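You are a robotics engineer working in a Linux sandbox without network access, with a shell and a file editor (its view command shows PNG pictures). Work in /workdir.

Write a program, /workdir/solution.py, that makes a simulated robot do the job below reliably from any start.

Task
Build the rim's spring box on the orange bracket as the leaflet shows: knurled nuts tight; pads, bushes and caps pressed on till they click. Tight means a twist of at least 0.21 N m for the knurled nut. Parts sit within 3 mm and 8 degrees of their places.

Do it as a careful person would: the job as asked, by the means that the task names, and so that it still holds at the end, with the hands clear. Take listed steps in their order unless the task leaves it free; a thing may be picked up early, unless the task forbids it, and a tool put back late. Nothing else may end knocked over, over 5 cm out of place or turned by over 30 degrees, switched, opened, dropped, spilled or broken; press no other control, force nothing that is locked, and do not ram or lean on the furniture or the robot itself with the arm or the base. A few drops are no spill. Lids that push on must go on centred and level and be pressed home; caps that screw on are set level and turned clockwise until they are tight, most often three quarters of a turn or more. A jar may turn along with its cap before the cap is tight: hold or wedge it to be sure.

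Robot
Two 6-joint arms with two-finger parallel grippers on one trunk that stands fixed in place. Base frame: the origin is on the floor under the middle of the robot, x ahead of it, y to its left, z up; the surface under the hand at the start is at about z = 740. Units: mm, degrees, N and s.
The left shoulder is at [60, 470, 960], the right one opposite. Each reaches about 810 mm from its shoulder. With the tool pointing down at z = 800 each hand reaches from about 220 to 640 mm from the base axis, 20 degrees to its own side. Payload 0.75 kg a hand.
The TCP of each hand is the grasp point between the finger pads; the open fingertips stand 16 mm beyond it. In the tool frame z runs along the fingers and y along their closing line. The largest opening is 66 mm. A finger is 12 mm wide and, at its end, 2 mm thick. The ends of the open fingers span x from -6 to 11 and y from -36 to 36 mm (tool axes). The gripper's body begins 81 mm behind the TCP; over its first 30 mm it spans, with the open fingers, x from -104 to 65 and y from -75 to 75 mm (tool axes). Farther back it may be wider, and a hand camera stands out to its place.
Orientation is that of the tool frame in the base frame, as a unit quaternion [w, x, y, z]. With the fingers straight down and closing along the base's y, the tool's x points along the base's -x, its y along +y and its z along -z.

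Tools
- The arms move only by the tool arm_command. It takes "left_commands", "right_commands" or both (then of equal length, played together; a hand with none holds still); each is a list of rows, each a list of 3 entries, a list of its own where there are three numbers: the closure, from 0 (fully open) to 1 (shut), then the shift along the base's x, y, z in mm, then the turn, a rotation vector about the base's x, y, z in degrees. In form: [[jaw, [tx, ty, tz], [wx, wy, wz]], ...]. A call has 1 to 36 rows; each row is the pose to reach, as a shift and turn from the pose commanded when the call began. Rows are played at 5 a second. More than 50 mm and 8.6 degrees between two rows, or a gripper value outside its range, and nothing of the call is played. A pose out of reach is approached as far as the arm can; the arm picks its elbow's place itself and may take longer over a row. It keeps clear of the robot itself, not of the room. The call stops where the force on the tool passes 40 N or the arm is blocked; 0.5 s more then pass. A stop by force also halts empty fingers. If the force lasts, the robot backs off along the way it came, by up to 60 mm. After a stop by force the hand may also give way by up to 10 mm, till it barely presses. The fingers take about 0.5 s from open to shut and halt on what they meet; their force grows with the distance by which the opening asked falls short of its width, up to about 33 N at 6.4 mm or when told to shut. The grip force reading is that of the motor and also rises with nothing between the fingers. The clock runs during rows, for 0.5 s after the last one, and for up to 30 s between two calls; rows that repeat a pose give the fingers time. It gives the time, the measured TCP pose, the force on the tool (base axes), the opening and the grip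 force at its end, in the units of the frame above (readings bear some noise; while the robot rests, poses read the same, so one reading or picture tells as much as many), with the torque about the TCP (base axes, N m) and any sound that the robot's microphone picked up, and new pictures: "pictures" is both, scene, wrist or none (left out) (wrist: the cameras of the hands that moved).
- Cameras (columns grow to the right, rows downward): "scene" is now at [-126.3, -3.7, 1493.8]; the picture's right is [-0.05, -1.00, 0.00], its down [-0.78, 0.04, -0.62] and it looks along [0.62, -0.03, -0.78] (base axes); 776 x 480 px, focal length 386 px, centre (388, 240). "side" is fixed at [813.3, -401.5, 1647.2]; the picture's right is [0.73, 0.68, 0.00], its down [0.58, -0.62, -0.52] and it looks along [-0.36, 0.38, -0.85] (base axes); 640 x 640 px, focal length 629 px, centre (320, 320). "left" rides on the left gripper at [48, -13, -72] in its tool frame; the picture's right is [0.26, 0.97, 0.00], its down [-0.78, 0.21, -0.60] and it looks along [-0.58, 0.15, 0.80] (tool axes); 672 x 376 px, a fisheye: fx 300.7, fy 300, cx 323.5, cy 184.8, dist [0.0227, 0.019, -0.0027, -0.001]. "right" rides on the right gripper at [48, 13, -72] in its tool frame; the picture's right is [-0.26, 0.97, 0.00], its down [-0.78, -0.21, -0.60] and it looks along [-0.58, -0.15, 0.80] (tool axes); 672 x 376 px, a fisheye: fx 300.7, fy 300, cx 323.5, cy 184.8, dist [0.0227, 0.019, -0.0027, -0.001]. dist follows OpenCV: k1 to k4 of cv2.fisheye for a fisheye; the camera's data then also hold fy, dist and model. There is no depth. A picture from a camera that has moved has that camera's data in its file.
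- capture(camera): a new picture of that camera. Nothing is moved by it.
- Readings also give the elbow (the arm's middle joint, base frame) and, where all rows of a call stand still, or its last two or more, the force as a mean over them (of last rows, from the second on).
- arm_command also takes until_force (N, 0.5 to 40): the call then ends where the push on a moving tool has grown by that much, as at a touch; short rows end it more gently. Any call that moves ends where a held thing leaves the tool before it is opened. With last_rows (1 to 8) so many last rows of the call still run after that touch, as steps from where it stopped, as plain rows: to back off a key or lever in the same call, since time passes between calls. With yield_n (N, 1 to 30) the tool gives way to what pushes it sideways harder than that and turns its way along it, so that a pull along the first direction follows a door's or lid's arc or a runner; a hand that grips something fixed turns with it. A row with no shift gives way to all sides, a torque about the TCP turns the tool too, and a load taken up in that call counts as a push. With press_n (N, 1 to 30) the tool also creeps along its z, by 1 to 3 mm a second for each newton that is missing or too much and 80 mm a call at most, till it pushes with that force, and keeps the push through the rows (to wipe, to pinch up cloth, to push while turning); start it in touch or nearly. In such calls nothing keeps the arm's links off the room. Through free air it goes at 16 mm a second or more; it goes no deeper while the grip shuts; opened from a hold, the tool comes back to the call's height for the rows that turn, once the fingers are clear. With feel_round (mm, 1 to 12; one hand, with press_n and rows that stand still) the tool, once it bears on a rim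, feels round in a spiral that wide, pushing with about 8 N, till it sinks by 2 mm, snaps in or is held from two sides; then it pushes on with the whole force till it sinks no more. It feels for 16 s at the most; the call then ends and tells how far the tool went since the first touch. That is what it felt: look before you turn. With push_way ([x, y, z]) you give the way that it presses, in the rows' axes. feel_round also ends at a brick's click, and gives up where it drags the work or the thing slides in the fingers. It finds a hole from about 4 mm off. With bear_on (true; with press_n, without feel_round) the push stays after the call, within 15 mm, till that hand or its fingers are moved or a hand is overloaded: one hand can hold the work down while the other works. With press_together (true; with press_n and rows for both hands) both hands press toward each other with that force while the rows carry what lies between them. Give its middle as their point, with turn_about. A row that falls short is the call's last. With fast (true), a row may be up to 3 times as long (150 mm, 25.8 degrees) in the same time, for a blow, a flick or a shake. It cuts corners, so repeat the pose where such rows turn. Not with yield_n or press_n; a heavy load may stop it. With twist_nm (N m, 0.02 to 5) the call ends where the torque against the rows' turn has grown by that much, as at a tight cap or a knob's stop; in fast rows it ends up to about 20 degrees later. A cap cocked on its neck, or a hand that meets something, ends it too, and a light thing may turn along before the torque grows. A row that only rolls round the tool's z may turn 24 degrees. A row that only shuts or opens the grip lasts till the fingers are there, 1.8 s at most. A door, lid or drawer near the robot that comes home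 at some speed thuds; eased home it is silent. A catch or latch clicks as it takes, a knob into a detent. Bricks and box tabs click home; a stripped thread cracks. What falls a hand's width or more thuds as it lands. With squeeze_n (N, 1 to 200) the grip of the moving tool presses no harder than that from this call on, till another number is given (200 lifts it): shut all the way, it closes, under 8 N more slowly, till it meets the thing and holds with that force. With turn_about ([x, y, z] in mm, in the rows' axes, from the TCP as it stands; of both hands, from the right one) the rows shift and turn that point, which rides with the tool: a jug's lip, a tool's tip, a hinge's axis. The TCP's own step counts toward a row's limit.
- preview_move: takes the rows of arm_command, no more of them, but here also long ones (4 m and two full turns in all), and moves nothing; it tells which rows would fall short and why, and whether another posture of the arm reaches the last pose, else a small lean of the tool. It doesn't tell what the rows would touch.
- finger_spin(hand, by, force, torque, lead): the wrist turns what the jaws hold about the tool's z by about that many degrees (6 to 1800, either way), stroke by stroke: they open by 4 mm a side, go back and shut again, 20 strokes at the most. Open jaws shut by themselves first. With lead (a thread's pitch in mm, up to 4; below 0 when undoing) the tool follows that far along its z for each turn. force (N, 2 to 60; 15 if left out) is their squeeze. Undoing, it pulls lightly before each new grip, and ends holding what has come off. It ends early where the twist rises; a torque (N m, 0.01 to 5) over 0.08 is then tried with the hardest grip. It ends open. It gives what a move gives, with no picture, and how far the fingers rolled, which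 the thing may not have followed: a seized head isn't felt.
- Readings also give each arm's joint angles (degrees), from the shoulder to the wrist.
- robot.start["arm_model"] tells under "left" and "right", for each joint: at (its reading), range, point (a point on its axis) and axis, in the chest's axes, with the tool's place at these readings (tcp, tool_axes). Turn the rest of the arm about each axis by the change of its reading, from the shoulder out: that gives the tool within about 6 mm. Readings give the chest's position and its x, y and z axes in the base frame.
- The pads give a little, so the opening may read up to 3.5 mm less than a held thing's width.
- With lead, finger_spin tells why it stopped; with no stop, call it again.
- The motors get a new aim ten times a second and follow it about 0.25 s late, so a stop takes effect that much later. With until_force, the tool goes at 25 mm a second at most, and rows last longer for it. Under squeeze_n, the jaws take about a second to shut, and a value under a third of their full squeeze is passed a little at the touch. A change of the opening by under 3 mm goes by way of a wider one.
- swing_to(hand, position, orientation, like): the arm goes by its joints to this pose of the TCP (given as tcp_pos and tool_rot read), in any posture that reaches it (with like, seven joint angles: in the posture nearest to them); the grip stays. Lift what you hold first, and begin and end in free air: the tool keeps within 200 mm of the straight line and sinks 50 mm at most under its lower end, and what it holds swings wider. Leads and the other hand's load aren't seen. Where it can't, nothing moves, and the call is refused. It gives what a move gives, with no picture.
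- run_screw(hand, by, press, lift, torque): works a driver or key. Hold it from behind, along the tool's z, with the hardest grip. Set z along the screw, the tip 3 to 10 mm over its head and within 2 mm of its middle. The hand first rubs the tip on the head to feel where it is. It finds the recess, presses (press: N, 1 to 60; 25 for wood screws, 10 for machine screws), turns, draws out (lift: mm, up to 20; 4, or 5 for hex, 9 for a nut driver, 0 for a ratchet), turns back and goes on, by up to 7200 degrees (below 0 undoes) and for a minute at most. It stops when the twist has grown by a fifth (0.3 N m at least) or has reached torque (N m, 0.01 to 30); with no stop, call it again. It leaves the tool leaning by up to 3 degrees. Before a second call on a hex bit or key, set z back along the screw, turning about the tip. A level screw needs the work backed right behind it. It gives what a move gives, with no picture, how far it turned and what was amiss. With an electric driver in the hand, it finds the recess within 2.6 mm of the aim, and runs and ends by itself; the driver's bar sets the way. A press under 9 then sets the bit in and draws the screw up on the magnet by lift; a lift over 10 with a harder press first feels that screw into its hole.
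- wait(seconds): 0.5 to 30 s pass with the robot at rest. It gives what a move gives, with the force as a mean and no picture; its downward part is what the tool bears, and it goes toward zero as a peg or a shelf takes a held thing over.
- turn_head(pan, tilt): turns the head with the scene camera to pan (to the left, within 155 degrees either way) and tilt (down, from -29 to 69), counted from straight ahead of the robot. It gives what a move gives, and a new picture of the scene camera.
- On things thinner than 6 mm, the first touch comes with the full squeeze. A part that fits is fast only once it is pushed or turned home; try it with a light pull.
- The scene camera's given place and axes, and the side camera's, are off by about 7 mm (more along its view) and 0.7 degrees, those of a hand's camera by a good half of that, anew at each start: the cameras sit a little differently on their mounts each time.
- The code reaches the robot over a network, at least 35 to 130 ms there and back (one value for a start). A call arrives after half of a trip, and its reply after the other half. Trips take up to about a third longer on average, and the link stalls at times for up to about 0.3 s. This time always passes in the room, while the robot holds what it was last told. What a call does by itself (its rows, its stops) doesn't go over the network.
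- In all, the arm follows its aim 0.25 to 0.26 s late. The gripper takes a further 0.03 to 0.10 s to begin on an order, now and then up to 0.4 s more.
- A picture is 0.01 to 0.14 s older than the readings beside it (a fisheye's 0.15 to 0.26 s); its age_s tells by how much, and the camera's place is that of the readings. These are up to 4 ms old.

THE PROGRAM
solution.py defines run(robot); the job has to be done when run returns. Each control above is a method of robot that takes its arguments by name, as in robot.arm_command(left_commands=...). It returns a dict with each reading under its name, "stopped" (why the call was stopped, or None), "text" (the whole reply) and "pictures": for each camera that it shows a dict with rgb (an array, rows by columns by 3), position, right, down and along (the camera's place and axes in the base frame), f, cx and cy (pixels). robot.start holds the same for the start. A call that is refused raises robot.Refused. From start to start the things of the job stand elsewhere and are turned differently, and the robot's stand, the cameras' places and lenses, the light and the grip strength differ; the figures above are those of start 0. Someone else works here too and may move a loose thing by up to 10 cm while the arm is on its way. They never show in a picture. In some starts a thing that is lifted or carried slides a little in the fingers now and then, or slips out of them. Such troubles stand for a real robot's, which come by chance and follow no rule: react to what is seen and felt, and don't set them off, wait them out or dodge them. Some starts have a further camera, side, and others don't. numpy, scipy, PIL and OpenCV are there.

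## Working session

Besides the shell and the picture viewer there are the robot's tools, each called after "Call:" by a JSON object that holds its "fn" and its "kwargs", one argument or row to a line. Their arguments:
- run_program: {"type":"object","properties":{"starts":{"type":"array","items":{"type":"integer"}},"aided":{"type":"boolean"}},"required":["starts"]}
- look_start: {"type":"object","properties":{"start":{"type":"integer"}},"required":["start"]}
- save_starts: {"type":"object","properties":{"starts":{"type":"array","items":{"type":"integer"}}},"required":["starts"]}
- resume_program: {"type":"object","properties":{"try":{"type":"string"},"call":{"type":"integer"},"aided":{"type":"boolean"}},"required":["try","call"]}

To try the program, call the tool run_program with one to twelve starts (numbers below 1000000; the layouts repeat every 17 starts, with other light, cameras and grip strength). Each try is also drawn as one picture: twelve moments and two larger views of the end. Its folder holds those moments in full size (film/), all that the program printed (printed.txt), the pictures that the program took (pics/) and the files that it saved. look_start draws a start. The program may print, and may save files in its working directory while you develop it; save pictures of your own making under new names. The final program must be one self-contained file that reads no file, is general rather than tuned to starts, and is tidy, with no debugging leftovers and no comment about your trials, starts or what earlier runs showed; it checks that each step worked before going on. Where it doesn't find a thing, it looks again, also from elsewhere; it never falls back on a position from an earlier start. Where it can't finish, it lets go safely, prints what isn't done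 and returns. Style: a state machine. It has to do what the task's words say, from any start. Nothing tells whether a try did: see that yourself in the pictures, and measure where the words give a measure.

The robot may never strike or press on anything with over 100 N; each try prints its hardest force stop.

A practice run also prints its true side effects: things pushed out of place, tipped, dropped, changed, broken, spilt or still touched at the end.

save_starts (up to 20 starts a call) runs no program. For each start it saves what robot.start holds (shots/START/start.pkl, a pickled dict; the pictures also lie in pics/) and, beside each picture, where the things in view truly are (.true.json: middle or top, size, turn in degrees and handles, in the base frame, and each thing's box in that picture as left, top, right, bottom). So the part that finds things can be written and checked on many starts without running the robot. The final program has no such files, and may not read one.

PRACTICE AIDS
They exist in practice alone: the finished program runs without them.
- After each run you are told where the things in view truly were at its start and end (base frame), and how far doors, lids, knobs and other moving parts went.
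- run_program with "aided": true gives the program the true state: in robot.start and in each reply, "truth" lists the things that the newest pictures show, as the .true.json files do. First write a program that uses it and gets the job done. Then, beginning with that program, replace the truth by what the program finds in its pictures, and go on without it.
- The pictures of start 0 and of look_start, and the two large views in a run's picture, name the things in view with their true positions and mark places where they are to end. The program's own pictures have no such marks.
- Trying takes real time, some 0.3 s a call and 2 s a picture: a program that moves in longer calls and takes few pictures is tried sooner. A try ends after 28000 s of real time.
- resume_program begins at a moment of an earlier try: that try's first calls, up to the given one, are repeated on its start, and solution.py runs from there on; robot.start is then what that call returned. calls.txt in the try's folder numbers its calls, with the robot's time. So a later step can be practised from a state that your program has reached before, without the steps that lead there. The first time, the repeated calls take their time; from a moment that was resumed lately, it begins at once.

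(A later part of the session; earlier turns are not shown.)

View /workdir/m.png

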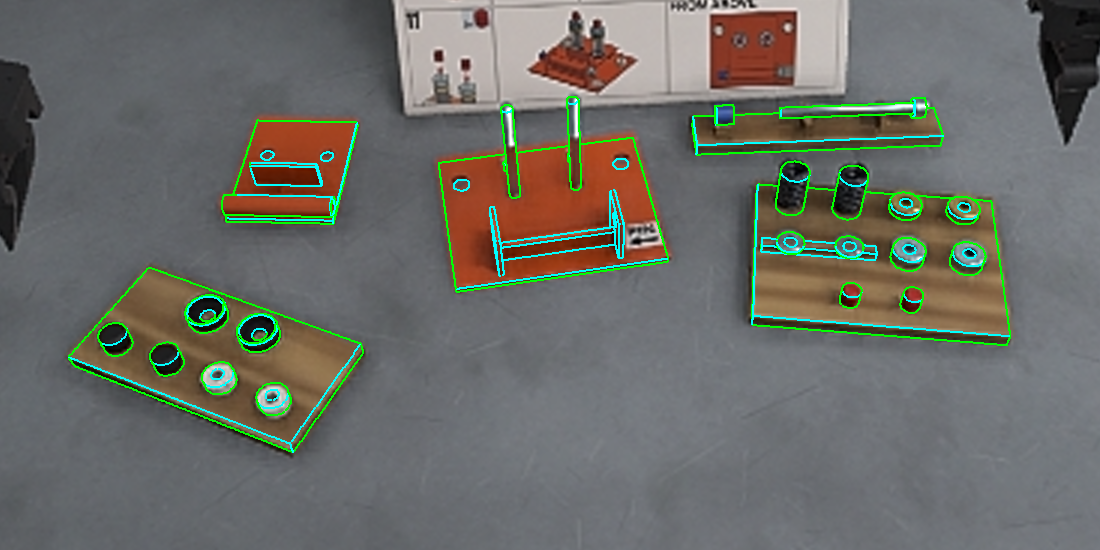

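```bash
cd /workdir; ls; wc -l src/*.py dev/*.py
```

```text
dev
lay.py
m.png
m2.png
mont.py
pics
runs
shots
solution.py
src
start0
  214 src/a_geometry.py
  195 src/b_vision.py
  141 src/c_kit.py
  161 src/d_arm.py
  121 src/e_world.py
   66 dev/base.py
   51 dev/bundle.py
   14 dev/fing0.py
   17 dev/fing1.py
   32 dev/fing2.py
   44 dev/geo1.py
   40 dev/geo2.py
   32 dev/kin.py
   30 dev/rough.py
   11 dev/t_survey.py
   13 dev/tab.py
   24 dev/viz.py
 1206 total
```

```bash
cd /workdir; cat src/a_geometry.py src/b_vision.py
```

```text
import cv2
import numpy as np
from scipy.spatial import ConvexHull
from scipy.spatial.transform import Rotation

# ----------------------------------------------------------------------------
# Frames (4 x 4 matrices, mm and degrees)
# ----------------------------------------------------------------------------

UP = np.array([0.0, 0.0, 1.0])


def rot(x=0.0, y=0.0, z=0.0):
    """Rotation matrix of a rotation vector."""
    return Rotation.from_rotvec([x, y, z], degrees=True).as_matrix()


def rotvec(R):
    return Rotation.from_matrix(R).as_rotvec(degrees=True)


def frame(p=(0, 0, 0), R=None):
    T = np.eye(4)
    T[:3, 3] = p
    if R is not None:
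        T[:3, :3] = R
    return T


def inv(T):
    return frame(-T[:3, :3].T @ T[:3, 3], T[:3, :3].T)


def carry(T, points):
    """Points given in frame T, expressed in its parent."""
    return np.asarray(points, float) @ T[:3, :3].T + T[:3, 3]


def shifted(T, d):
    """T moved along its parent's axes."""
    return frame(T[:3, 3] + d, T[:3, :3])


def twist(v):
    """Frame of a shift v[:3] and a turn v[3:]."""
    return frame(v[:3], rot(*v[3:]))


def untwist(T):
    return np.r_[T[:3, 3], rotvec(T[:3, :3])]


def heading(T):
    return np.degrees(np.arctan2(T[1, 0], T[0, 0]))


def wrap(angle):
    return (angle + 180.0) % 360.0 - 180.0


def unit(v):
    v = np.asarray(v, float)
    return v / np.maximum(np.linalg.norm(v, axis=-1, keepdims=True), 1e-9)


def length(v):
    return float(np.linalg.norm(v))


# ----------------------------------------------------------------------------
# Solids. outline() gives rows of: point, tangent, outward direction, is-silhouette
# ----------------------------------------------------------------------------

def outline_rows(points, tangent, outward, silhouette):
    n = len(points)
    return np.c_[points, np.broadcast_to(tangent, (n, 3)), np.broadcast_to(outward, (n, 3)),
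                 np.broadcast_to(silhouette, n)]


def spaced(size, step):
    """Fractions that divide a length evenly, its ends left out."""
    n = max(1, int(size / step))
    return (np.arange(n) + 0.5) / n


class Hull:
    """Convex solid round some points."""

    def __init__(self, paint, points):
        self.paint = paint
        self.pose = np.eye(4)
        points = np.asarray(points, float)
        hull = ConvexHull(points)
        self.planes = np.unique(hull.equations.round(6), axis=0)
        self.edges = []
        for i, others in enumerate(hull.neighbors):
            for j in others[others > i]:
                n1, n2 = hull.equations[i, :3], hull.equations[j, :3]
                if n1 @ n2 < 0.999:
                    a, b = points[np.intersect1d(hull.simplices[i], hull.simplices[j])]
                    self.edges.append((a, b, n1, n2))

    def entry(self, eye, rays):
        slope = rays @ self.planes[:, :3].T
        slope[np.abs(slope) < 1e-9] = 1e-9
        t = -(self.planes[:, :3] @ eye + self.planes[:, 3]) / slope
        near = np.where(slope < 0, t, -np.inf).max(1)
        far = np.where(slope > 0, t, np.inf).min(1)
        return np.where((near < far) & (near > 0), near, np.inf)

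    def distance(self, points):
        return (points @ self.planes[:, :3].T + self.planes[:, 3]).max(-1)

    def outline(self, eye, step):
        rows = [np.zeros((0, 10))]
        for a, b, n1, n2 in self.edges:
            front1, front2 = n1 @ (eye - a) > 0, n2 @ (eye - a) > 0
            if front1 or front2:
                points = a + np.outer(spaced(length(b - a), step), b - a)
                rows.append(outline_rows(points, unit(b - a), unit(n1 + n2), front1 != front2))
        return np.vstack(rows)


class Round:
    """Cylinder along the z of its pose, from z0 to z1; one can look into its top within mouth."""

    def __init__(self, paint, radius, z0, z1, pose=None, mouth=0.0):
        self.paint, self.radius, self.z0, self.z1, self.mouth = paint, radius, z0, z1, mouth
        self.pose = np.eye(4) if pose is None else pose

    def entry(self, eye, rays):
        a = np.maximum((rays[:, :2] ** 2).sum(1), 1e-12)
        b = rays[:, :2] @ eye[:2]
        square = b * b - a * (eye[:2] @ eye[:2] - self.radius ** 2)
        root = np.sqrt(np.maximum(square, 0))
        slope = np.where(np.abs(rays[:, 2]) < 1e-9, 1e-9, rays[:, 2])
        t0, t1 = (self.z0 - eye[2]) / slope, (self.z1 - eye[2]) / slope
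        near = np.maximum((-b - root) / a, np.minimum(t0, t1))
        far = np.minimum((-b + root) / a, np.maximum(t0, t1))
        beside_mouth = np.linalg.norm(eye[:2] + near[:, None] * rays[:, :2], axis=1) >= self.mouth
        return np.where((square > 0) & (near < far) & (near > 0) & beside_mouth, near, np.inf)

    def distance(self, points):
        return np.maximum(np.linalg.norm(points[..., :2], axis=-1) - self.radius,
                          np.maximum(self.z0 - points[..., 2], points[..., 2] - self.z1))

    def rim(self, step):
        angle = 2 * np.pi * spaced(max(2 * np.pi * self.radius, 16 * step), step)
        return np.c_[np.cos(angle), np.sin(angle), 0 * angle]

    def outline(self, eye, step):
        radial = self.rim(step)
        side_seen = radial @ eye > self.radius
        rows = []
        for z, way in ((self.z0, -1), (self.z1, 1)):
            face_seen = way * (eye[2] - z) > 0
            ring = outline_rows(radial * self.radius + z * UP, np.cross(UP, radial),
                                unit(radial + way * UP), side_seen != face_seen)
            rows.append(ring[side_seen | face_seen])
        distance = length(eye[:2])
        if distance > self.radius:
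            heights = self.z0 + (self.z1 - self.z0) * spaced(self.z1 - self.z0, step)
            for way in (-1, 1):
                angle = np.arctan2(eye[1], eye[0]) + way * np.arccos(self.radius / distance)
                out = np.array([np.cos(angle), np.sin(angle), 0])
                rows.append(outline_rows(out * self.radius + np.outer(heights, UP), UP, out, True))
        return np.vstack(rows)


class Hole(Round):
    """Mouth of a hole in a face that looks along the z of its pose."""

    def __init__(self, paint, radius, z, pose=None):
        super().__init__(paint, radius, z, z, pose)

    def entry(self, eye, rays):
        return np.full(len(rays), np.inf)

    def distance(self, points):
        return np.full(points.shape[:-1], np.inf)

    def outline(self, eye, step):
        radial = self.rim(step)
        rows = outline_rows(radial * self.radius + self.z0 * UP, np.cross(UP, radial), -radial,
                            radial @ eye > self.radius)
        return rows if eye[2] > self.z0 else rows[:0]


def box(paint, xs, ys, zs):
    return Hull(paint, [(x, y, z) for x in xs for y in ys for z in zs])


def placed(solids, T):
    """Copies of solids, moved by T."""
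    copies = []
    for solid in solids:
        twin = object.__new__(type(solid))
        twin.__dict__.update(solid.__dict__, pose=T @ solid.pose)
        copies.append(twin)
    return copies


def first_hit(solids, eye, rays):
    """Distance to the first solid along each ray, and that solid's index."""
    depth = []
    for solid in solids:
        back = inv(solid.pose)
        depth.append(solid.entry(carry(back, eye), rays @ back[:3, :3].T))
    return np.min(depth, 0), np.argmin(depth, 0)


def clearance(solids, points):
    """Least distance from the solids to each set of points (the last but one axis)."""
    return np.min([s.distance(carry(inv(s.pose), points)).min(-1) for s in solids], 0)
from a_geometry import *  #dev

# ----------------------------------------------------------------------------
# Pictures
# ----------------------------------------------------------------------------

def ramp(value, low, high):
    return np.clip((value - low) / (high - low), 0, 1)


def grey_gains(rgb):
    """Channel gains that make the picture's prevailing grey neutral."""
    pixels = rgb[::3, ::3].reshape(-1, 3).astype(float)
    pixels = pixels[(pixels.mean(1) > 70) & (pixels.max(1) < 245)]
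    tint = pixels / pixels.mean(1, keepdims=True)
    middle = np.median(tint, 0)
    for width in (0.15, 0.08):
        middle = np.median(tint[np.abs(tint - middle).max(1) < width], 0)
    return 1 / middle


class Picture:
    """A picture with its lens and the camera's pose as the robot tells it."""

    def __init__(self, data, gains):
        self.data = data
        self.rgb = cv2.GaussianBlur(data['rgb'].astype(np.float32), (0, 0), 0.7) * np.float32(gains)
        self.height, self.width = self.rgb.shape[:2]
        axes = Rotation.from_matrix(np.c_[data['right'], data['down'], data['along']])
        self.told = frame(data['position'], axes.as_matrix())
        self.fisheye = data.get('model') == 'fisheye'
        self.focal = np.array([data['f'], data.get('fy', data['f'])])
        self.centre = np.array([data['cx'], data['cy']]) - 0.5
        self.maps = {}

    def project(self, points):
        """Pixels of points in the camera's frame."""
        points = np.asarray(points, float)
        if not self.fisheye:
            return points[..., :2] / np.maximum(points[..., 2:], 1e-3) * self.focal + self.centre
        aside = np.maximum(np.linalg.norm(points[..., :2], axis=-1, keepdims=True), 1e-9)
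        angle = np.minimum(np.arctan2(aside, points[..., 2:]), 1.5)
        bent = angle * np.polyval(np.r_[self.data['dist'][::-1], 1], angle ** 2)
        return points[..., :2] * (bent / aside) * self.focal + self.centre

    def shows(self, pixels, margin=3):
        inside = ((pixels > margin) & (pixels < np.array([self.width, self.height]) - 1 - margin)).all(-1)
        if self.fisheye:
            inside &= np.linalg.norm(pixels - self.centre, axis=-1) < 1.08 * self.focal[0]
        return inside

    def likeness(self, paint):
        """How much each pixel looks like a paint, from 0 to 1."""
        if paint not in self.maps:
            r, g, b = np.moveaxis(self.rgb, -1, 0)
            total = r + g + b + 20
            self.maps[paint] = np.float32(PAINTS[paint]((r - g) / total, (g - b) / total, total / 3))
        return self.maps[paint]


# Each paint as a function of warmth (red over green), yellowness (green over blue) and brightness.
PAINTS = {
    'orange': lambda w, y, v: ramp(w, 0.13, 0.25) * ramp(y, 0.0, 0.05),
    'red': lambda w, y, v: ramp(w, 0.18, 0.32) * ramp(y, 0.09, 0.04),
    'blue': lambda w, y, v: ramp(y, -0.06, -0.17),
    'wood': lambda w, y, v: ramp(y, 0.04, 0.10) * ramp(w, 0.22, 0.16) * ramp(w, 0.0, 0.04),
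    'brass': lambda w, y, v: ramp(y - w, 0.07, 0.14),
    'steel': lambda w, y, v: ramp(w + y, 0.14, 0.03) * ramp(v, 40, 70) * ramp(y, -0.14, -0.07),
    'white': lambda w, y, v: ramp(np.abs(w) + np.abs(y), 0.12, 0.05) * ramp(v, 90, 160),
    'black': lambda w, y, v: ramp(v, 90, 60) * ramp(np.abs(w) + np.abs(y), 0.22, 0.12),
    'finger': lambda w, y, v: ramp(v, 100, 55),
}


def sample(image, pixels):
    pixels = np.float32(pixels)
    return cv2.remap(image, pixels[..., 0], pixels[..., 1], cv2.INTER_LINEAR,
                     borderMode=cv2.BORDER_REPLICATE)


# ----------------------------------------------------------------------------
# Fitting a model's edges to a picture
# ----------------------------------------------------------------------------

class Edges:
    """The edge points of a model that a camera should see, with what hides them taken out."""

    def __init__(self, picture, solids, pose, hiders=(), step=2.0):
        eye = inv(pose)[:3, 3]
        rows, paints = [], []
        for solid in solids:
            part = solid.outline(carry(inv(solid.pose), eye), step)
            R = solid.pose[:3, :3]
            rows.append(np.c_[carry(solid.pose, part[:, :3]), part[:, 3:6] @ R.T, part[:, 6:9] @ R.T, part[:, 9]])
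            paints += [solid.paint] * len(part)
        rows, paints = np.vstack(rows), np.array(paints)
        everything = list(solids) + placed(hiders, inv(pose))
        sight = rows[:, :3] - eye
        distance = np.linalg.norm(sight, axis=1)
        across = unit(np.cross(rows[:, 3:6], sight))
        across *= np.sign((across * rows[:, 6:9]).sum(1) + 1e-9)[:, None]
        keep = first_hit(everything, eye, unit(sight))[0] > distance - 0.8
        keep &= picture.shows(picture.project(carry(pose, rows[:, :3])))
        depth, index = first_hit(everything, eye, unit(unit(sight) + 0.008 * across))
        behind = np.where(np.isfinite(depth), np.array([s.paint for s in everything])[index], '')
        keep &= (behind != 'finger') | ~np.isin(paints, ('black', 'finger'))
        self.points, self.tangents, self.across = rows[keep, :3], rows[keep, 3:6], across[keep]
        self.paints = paints[keep]
        self.bold = (behind != paints)[keep] & (rows[keep, 9] > 0)

    def in_picture(self, picture, pose):
        """Pixel of each point, and the outward normal there."""
        pixels = picture.project(carry(pose, self.points))
        along = unit(picture.project(carry(pose, self.points + 0.1 * self.tangents)) - pixels)
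        normals = np.c_[-along[:, 1], along[:, 0]]
        outward = picture.project(carry(pose, self.points + 0.1 * self.across)) - pixels
        return pixels, normals * np.sign((normals * outward).sum(1) + 1e-12)[:, None]

    def paint_along(self, picture, pixels):
        values = np.zeros(pixels.shape[:-1], np.float32)
        for paint in set(self.paints):
            mine = self.paints == paint
            values[mine] = sample(picture.likeness(paint), pixels[mine])
        return values

    def match(self, picture, pose, reach):
        """Look across each point for the picture's edge: its pixel, the normal and a weight."""
        pixels, normals = self.in_picture(picture, pose)
        offsets = np.arange(-reach - 2, reach + 3)
        line = pixels[:, None] + offsets[:, None] * normals[:, None]
        aside = np.c_[normals[:, 1], -normals[:, 0]][:, None]
        colour = sum(sample(picture.rgb, line + k * aside) for k in (-1, 0, 1)) / 3
        paint = self.paint_along(picture, line)
        slope = np.linalg.norm(colour[:, 2:] - colour[:, :-2], axis=2)
        before, here, after = slope[:, :-2], slope[:, 1:-1], slope[:, 2:]
        inner, outer = paint[:, :-4], paint[:, 4:]
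        fitting = np.where(self.bold[:, None], np.maximum(inner - outer, 0) + 0.12 * inner,
                           0.4 * np.minimum(inner, outer) * (reach <= 4))
        score = fitting * here / (here + 25) * ((here >= before) & (here > after) & (here > 5))
        score *= picture.shows(line[:, 2:-2], 1)
        best = np.argmax(score * np.exp(-0.5 * (offsets[2:-2] / reach) ** 2), 1)
        pick = np.arange(len(best)), best
        bend = np.minimum(before[pick] - 2 * here[pick] + after[pick], -1e-3)
        found = offsets[2:-2][best] + np.clip(0.5 * (before[pick] - after[pick]) / bend, -0.5, 0.5)
        return pixels + found[:, None] * normals, normals, score[pick]


class Fit:
    """Pose of a model in the camera's frame, refined from a guess on the picture's edges.

    slack is the guess's uncertainty along and about the model's own axes. share tells how
    much of the outline was found again, and spread how uncertain the result still is.
    """

    def __init__(self, picture, solids, guess, slack, hiders=(), reaches=(12, 7, 4, 3), step=2.0):
        self.pose, self.share, self.count = guess, 0.0, 0
        slack = np.maximum(np.asarray(slack, float), 1e-3)
        self.spread = slack
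        state = np.zeros(6)
        for reach in reaches:
            edges = Edges(picture, solids, self.pose, hiders, step)
            if edges.bold.sum() < 8:
                self.share = 0.0
                return
            targets, normals, weights = edges.match(picture, self.pose, reach)

            def misses(v):
                return ((picture.project(carry(guess @ twist(v), edges.points)) - targets) * normals).sum(1)

            for width in (reach, reach / 2, reach / 3, reach / 4):
                miss = misses(state)
                slopes = np.transpose([(misses(state + 0.01 * e) - miss) / 0.01 for e in np.eye(6)])
                trust = 0.5 * weights / (1 + (miss / max(width, 0.7)) ** 2) ** 2
                normal = slopes.T @ (trust[:, None] * slopes) + np.diag(slack ** -2)
                state -= np.linalg.solve(normal, slopes.T @ (trust * miss) + state / slack ** 2)
            self.pose = guess @ twist(state)
        agreed = (np.abs(misses(state)) < 1.5) & (weights > 0.04)
        self.count = int((agreed & edges.bold).sum())
        self.share = self.count / edges.bold.sum()
        self.spread = np.sqrt(np.diag(np.linalg.inv(normal)))


def best_guess(picture, solids, guess, moves, hiders=(), step=4.0, gap=3.0):
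    """Of some moves of a model (in its own frame), the one whose outline best parts paint from ground."""
    edges = Edges(picture, solids, guess, hiders, step)
    if edges.bold.sum() < 8:
        return guess, 0.0
    _, normals = edges.in_picture(picture, guess)
    poses = guess @ np.asarray(moves)
    points = np.einsum('mij,nj->nmi', poses[:, :3, :3], edges.points) + poses[:, :3, 3]
    pixels = picture.project(points)
    contrast = sum(edges.paint_along(picture, pixels - k * gap * normals[:, None])
                   - edges.paint_along(picture, pixels + k * gap * normals[:, None]) for k in (1, 2)) / 2
    scores = (contrast * picture.shows(pixels))[edges.bold].mean(0)
    return poses[np.argmax(scores)], float(scores.max())
```

```bash
cd /workdir; cat src/c_kit.py src/d_arm.py
```

```text
from b_vision import *  #dev

# ----------------------------------------------------------------------------
# The kit's shapes. Each thing's frame has x away from the robot, y to the left and z up,
# with its origin under its middle; the rocker shares the bracket's x and y.
# ----------------------------------------------------------------------------

TABLE_Z = 740.0
STUD_TOP = 108.0
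STUDS = [(22.0, 28.0), (22.0, -28.0)]
PEGS = [(58.0, 30.0), (58.0, -30.0)]
CORNER_HOLES = [(45.0, 74.0), (45.0, -74.0)]
HINGE = np.array([-50.0, 0.0, 31.6])
ROCKER_SEAT = 20.0
TO_LEFT, TO_RIGHT = rot(x=-90), rot(x=90)


def bracket_solids():
    solids = [box('orange', (-78, 78), (-92, 92), (0, 4)), box('orange', (-53.2, -47.2), (-50, 50), (4, 20))]
    for side, way in ((1, TO_LEFT), (-1, TO_RIGHT)):
        solids += [box('orange', (-70, -30.2), (50 * side, 54 * side), (4, 47.2)),
                   Hole('orange', 5.7, 54, frame(HINGE, way)), Hole('orange', 5.7, -50, frame(HINGE, way))]
    solids += [Hole('orange', 7.1, 4, frame((x, y, 0))) for x, y in CORNER_HOLES]
    solids += [Round('steel', 4.8, 6, STUD_TOP - 0.8, frame((x, y, 0))) for x, y in STUDS]
    return solids + [Round('steel', 3.4, 4, 11.6, frame((x, y, 0))) for x, y in PEGS]


def rocker_solids():
    axis = HINGE - ROCKER_SEAT * UP
    return ([box('orange', (-59.5, 70), (-48, 48), (0, 4)), box('orange', (-16.7, -12.7), (-30, 30), (4, 28)),
             Round('orange', 9, -48, 48, frame(axis, TO_LEFT))]
            + [Hole('orange', 6, 48, frame(axis, way)) for way in (TO_LEFT, TO_RIGHT)]
            + [Hole('orange', 5.8, 4, frame((x, y, 0))) for x, y in STUDS])


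SITE_SHAPES = {
    'bracket': bracket_solids(),
    'rocker': rocker_solids(),
    'right tray': [box('wood', (-76.7, 76.7), (-104, 104), (0, 12)), box('wood', (-5, 4), (2, 99), (12, 20))],
    'left tray': [box('wood', (-51.7, 51.7), (-104, 104), (0, 12))],
    'rack': [box('wood', (-20, 20), (-86, 146), (0, 12))],
}


class Kind:
    """A sort of small part: its shape along its own z, and its places on a tray.

    grip is the height of the fingertips over the part's lower end when it is held.
    """

    def __init__(self, solids, radius, height, grip, tray, slots):
        self.solids, self.radius, self.height, self.grip = solids, radius, height, grip
        self.tray, self.slots = tray, slots
        self.paint = solids[0].paint


def upright(x, ys, z=12.0):
    return [frame((x, y, z)) for y in ys]


KINDS = {
    'bush': Kind([Round('white', 6.8, 0, 4), Round('white', 12, 4, 13.5), Hole('white', 5, 14)],
                 12, 14, 7.0, 'left tray', upright(-26, (-75, -25))),
    'pad': Kind([Round('black', 11, 0, 14.5)], 11, 16, 8.0, 'left tray', upright(-26, (25, 75))),
    'cup': Kind([Round('black', 16, 0, 9.7, mouth=14), Hole('black', 14.2, 9.7), Hole('black', 6, 2.5)],
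                16, 10, 3.5, 'left tray', upright(26, (-25, 25))),
    'spring': Kind([Round('black', 12.4, 0, 41.5)], 13, 45, 22.0, 'right tray', upright(53.3, (75, 25))),
    'keeper': Kind([Round('brass', 8, 0, 6), Round('brass', 13.7, 6, 12.5), Hole('brass', 5.3, 13)],
                   14, 13, 6.5, 'right tray', upright(53.3, (-25, -75))),
    'washer': Kind([Round('steel', 11.8, 0, 2), Hole('steel', 5.3, 2)],
                   12, 2, -2.0, 'right tray', upright(-0.5, (75, 25), 20.0)),
    'nut': Kind([Round('steel', 13.7, 0, 11.5), Hole('steel', 5.2, 12)],
                14, 12, 3.0, 'right tray', upright(-0.5, (-25, -75))),
    'thread cap': Kind([Round('red', 8, 0, 13.8)], 8, 15, 5.0, 'right tray', upright(-52.3, (25, -25))),
    'pin': Kind([Round('steel', 8.9, 0, 10.5), Round('steel', 4.9, 10.5, 135)],
                9, 136, None, 'rack', [frame((0, -68, 30), TO_LEFT)]),
    'pin cap': Kind([Round('blue', 8.8, 0, 16), Hole('blue', 5.4, 0, frame(R=rot(x=180)))],
                    9, 17, None, 'rack', [frame((0, 111.5, 30), TO_LEFT)]),
}

# ----------------------------------------------------------------------------
# The robot's shape
# ----------------------------------------------------------------------------

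SHOULDERS = {'left': np.array([60.0, 470.0, 960.0]), 'right': np.array([60.0, -470.0, 960.0])}
HAND_LENGTH = 199.7
FULL_OPENING = 66.0
TIP = np.array([4.3, 0.0, 16.0])
DOWN = np.diag([-1.0, 1.0, -1.0])
ROOM = [box('table', (170, 1200), (-900, 900), (TABLE_Z - 50, TABLE_Z)),
        box('table', (-200, 192), (-700, 700), (TABLE_Z, TABLE_Z + 84))]


def finger_corners(gap):
    """Corners of each finger's wedge and of its root, in the tool's frame."""
    wedge = ([(x, out, 16) for x in (-0.7, 9.3) for out in (0, 1.7)]
             + [(x, out, -32) for x in (-18, 18.8) for out in (0, 18)])
    root = [(x, out, z) for x in (-20, 20) for out, z in ((0, -32), (26, -32), (38, -44), (38, -70), (0, -70))]
    return [np.array([(x, side * (gap / 2 + 0.1 + 0.1 * (16 - z) + out), z) for x, out, z in piece])
            for piece in (wedge, root) for side in (1, -1)]


def fingers(gap):
    """The two wedges, then the two roots."""
    return [Hull('finger', corners) for corners in finger_corners(gap)]


def gripper_points(side, gap):
    """Points all over the gripper, to check what it would touch."""
    def lattice(*spans):
        axes = [np.linspace(a, b, 2 + int((b - a) / 9)) for a, b in spans]
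        return np.stack(np.meshgrid(*axes), -1).reshape(-1, 3)

    lens = -14 if side == 'left' else 14
    points = [lattice((-30, 30), (-75, 75), (-81, -81)), lattice((-104, -30), (-23, 23), (-81, -81)),
              lattice((38, 66), (lens - 13, lens + 13), (-80, -67))]
    for corners in finger_corners(gap):
        first, second = np.triu_indices(len(corners), 1)
        points += [corners] + [corners[first] * t + corners[second] * (1 - t) for t in (0.25, 0.5, 0.75)]
    return np.vstack(points)


def pointing(roll, lean=0.0, cant=0.0):
    """Tool axes: fingers down, leaning along the camera's view, canted toward the tool's y, then turned."""
    return rot(z=roll) @ rot(x=cant) @ rot(y=-lean) @ DOWN


def tool_at(tip, R):
    """The tool's pose that has the middle of the fingertips at a point."""
    return frame(np.asarray(tip, float) - R @ TIP, R)


def stretch(side, T):
    """Distance from the shoulder to the wrist."""
    return length(T[:3, 3] - HAND_LENGTH * T[:3, 2] - SHOULDERS[side])


def outward(side, point):
    """Heading from the shoulder to a point."""
    away = np.asarray(point)[:2] - SHOULDERS[side][:2]
    return np.degrees(np.arctan2(away[1], away[0]))
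from c_kit import *  #dev

# ----------------------------------------------------------------------------
# Arms
# ----------------------------------------------------------------------------

FULL_STRETCH = 602.0


class Trouble(Exception):
    """A step did not work out."""


class Link:
    """The robot and its latest readings."""

    def __init__(self, robot):
        self.robot = robot
        self.latest = robot.start

    def call(self, control, **arguments):
        try:
            reply = getattr(self.robot, control)(**arguments)
        except self.robot.Refused as refusal:
            raise Trouble(f'{control} was refused: {refusal}') from None
        if 'time' in reply:
            self.latest = reply
        return reply


def between(a, b, share):
    turn = rot(*(rotvec(b[:3, :3] @ a[:3, :3].T) * share))
    return frame(a[:3, 3] + (b[:3, 3] - a[:3, 3]) * share, turn @ a[:3, :3])


class Hand:
    """One arm, in the frame of its own readings.

    Its joints stick, so where it comes to rest depends on the way it came. aim is where the
    present command leaves it after a downward approach; settle() makes such approaches.
    """

    def __init__(self, link, side):
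        self.link, self.side = link, side
        self.aim = self.pose
        self.opening = FULL_OPENING
        data = link.latest['pictures'][side]
        self.gains = grey_gains(data['rgb'])
        self.told_mount = inv(Picture(data, self.gains).told) @ self.pose
        self.mount = self.told_mount
        self.skew = np.eye(3)
        self.bearings = {}

    def reading(self, name):
        return self.link.latest[f'{self.side}_{name}']

    @property
    def pose(self):
        w, x, y, z = self.reading('tool_rot')
        return frame(self.reading('tcp_pos'), Rotation.from_quat([x, y, z, w]).as_matrix())

    @property
    def gap(self):
        return self.reading('finger_gap')

    def within_reach(self, T):
        """T, drawn in toward the shoulder if the arm is too short for it."""
        wrist = T[:3, 3] - HAND_LENGTH * T[:3, 2] - SHOULDERS[self.side]
        excess = length(wrist[:2]) - np.sqrt(max(FULL_STRETCH ** 2 - wrist[2] ** 2, 0))
        return shifted(T, -max(excess, 0) * unit(wrist * [1, 1, 0]))

    def play(self, poses, **options):
        """One row for each pose."""
        jaw = float(np.clip(1 - self.opening / FULL_OPENING, 0, 1))
        for first in range(0, len(poses), 36):
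            part = poses[first:first + 36]
            rows = [[jaw, (T[:3, 3] - self.aim[:3, 3]).tolist(),
                     rotvec(T[:3, :3] @ self.aim[:3, :3].T).tolist()] for T in part]
            reply = self.link.call('arm_command', **{f'{self.side}_commands': rows}, **options)
            self.aim = self.pose if reply['stopped'] else part[-1]
            if reply['stopped']:
                break
        return reply

    def path(self, stops, pace):
        """Rows through some poses, at most pace mm apart."""
        rows, last = [], self.aim
        for stop in stops:
            step = untwist(inv(last) @ stop)
            count = int(max(length(step[:3]) / pace, length(step[3:]) / 7.5)) + 1
            rows += [self.within_reach(between(last, stop, (k + 1) / count)) for k in range(count)]
            last = stop
        return rows

    def move(self, *stops, pace=36.0, rest=0):
        rows = self.path(stops, pace)
        reply = self.play(rows + rows[-1:] * rest)
        if reply['stopped']:
            raise Trouble(f"the {self.side} arm was stopped: {reply['stopped']}")
        return reply

    def settle(self, goal, within=1.0, height=1.5, tries=6, via=(), sway=1.0):
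        """Come down on a pose, again and again until the readings agree with it; gives the miss."""
        back = rot(z=outward(self.side, goal[:3, 3])) @ np.array([-5.0 * sway, 5.0 * sway, 24.0])
        for attempt in range(tries):
            rows = self.path([*via, shifted(goal, back)], 36.0)
            rows += rows[-1:] + [self.within_reach(shifted(goal, back * k)) for k in (0.7, 0.45, 0.2, 0, 0)]
            if self.play(rows)['stopped']:
                raise Trouble(f'the {self.side} arm was stopped on its way down')
            self.aim = between(self.aim, self.pose, 0.6 if attempt else 1.0)
            miss = self.pose[:3, 3] + self.pose[:3, :3] @ TIP - carry(goal, TIP)
            if length(miss[:2]) < within * (1 + 0.15 * attempt) and abs(miss[2]) < height:
                break
            via = ()
        return miss

    def jaws(self, opening, rows=3, **options):
        self.opening = opening
        return self.play([self.aim] * rows, **options)

    def photograph(self):
        """A picture from the hand's camera, and the tool's pose as read at that moment."""
        picture = Picture(self.link.call('capture', camera=self.side)['pictures'][self.side], self.gains)
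        return picture, picture.told @ self.told_mount

    def fingers_in_view(self):
        return placed(fingers(self.gap), self.mount)

    def calibrate(self):
        """Find how the camera really sits, from the outline of the open fingers."""
        picture, _ = self.photograph()
        shape = fingers(FULL_OPENING)
        moves = [frame((x, y, z)) for x in range(-12, 13, 2) for y in range(-10, 11, 2) for z in range(-14, 15, 2)]
        guess, _ = best_guess(picture, shape[:2], self.told_mount, moves, placed(shape[2:], self.told_mount))
        fit = Fit(picture, shape[:2], guess, (5, 5, 5, 0.35, 0.35, 0.35), placed(shape[2:], guess),
                  reaches=(8, 6, 4, 3), step=1.0)
        self.mount = fit.pose
        return fit.share > 0.75


class Bearing:
    """How one hand's readings relate to a site: where it stands, and how the tool is skewed there."""

    def __init__(self, place, skew):
        self.place, self.skew = place, skew

    def local(self, read):
        return inv(self.place) @ frame(read[:3, 3], self.skew @ read[:3, :3])

    def read(self, local):
        T = self.place @ local
        return frame(T[:3, 3], self.skew.T @ T[:3, :3])

    def learn(self, read, local, site_heading=None):
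        """Take in that the tool is at local while it reads as read."""
        whole = local[:3, :3] @ read[:3, :3].T
        if site_heading is None:
            site_heading = heading(self.skew) - heading(whole)
        level = rot(z=site_heading)
        self.skew = level @ whole
        self.place = frame(read[:3, 3] - level @ local[:3, 3], level)
```

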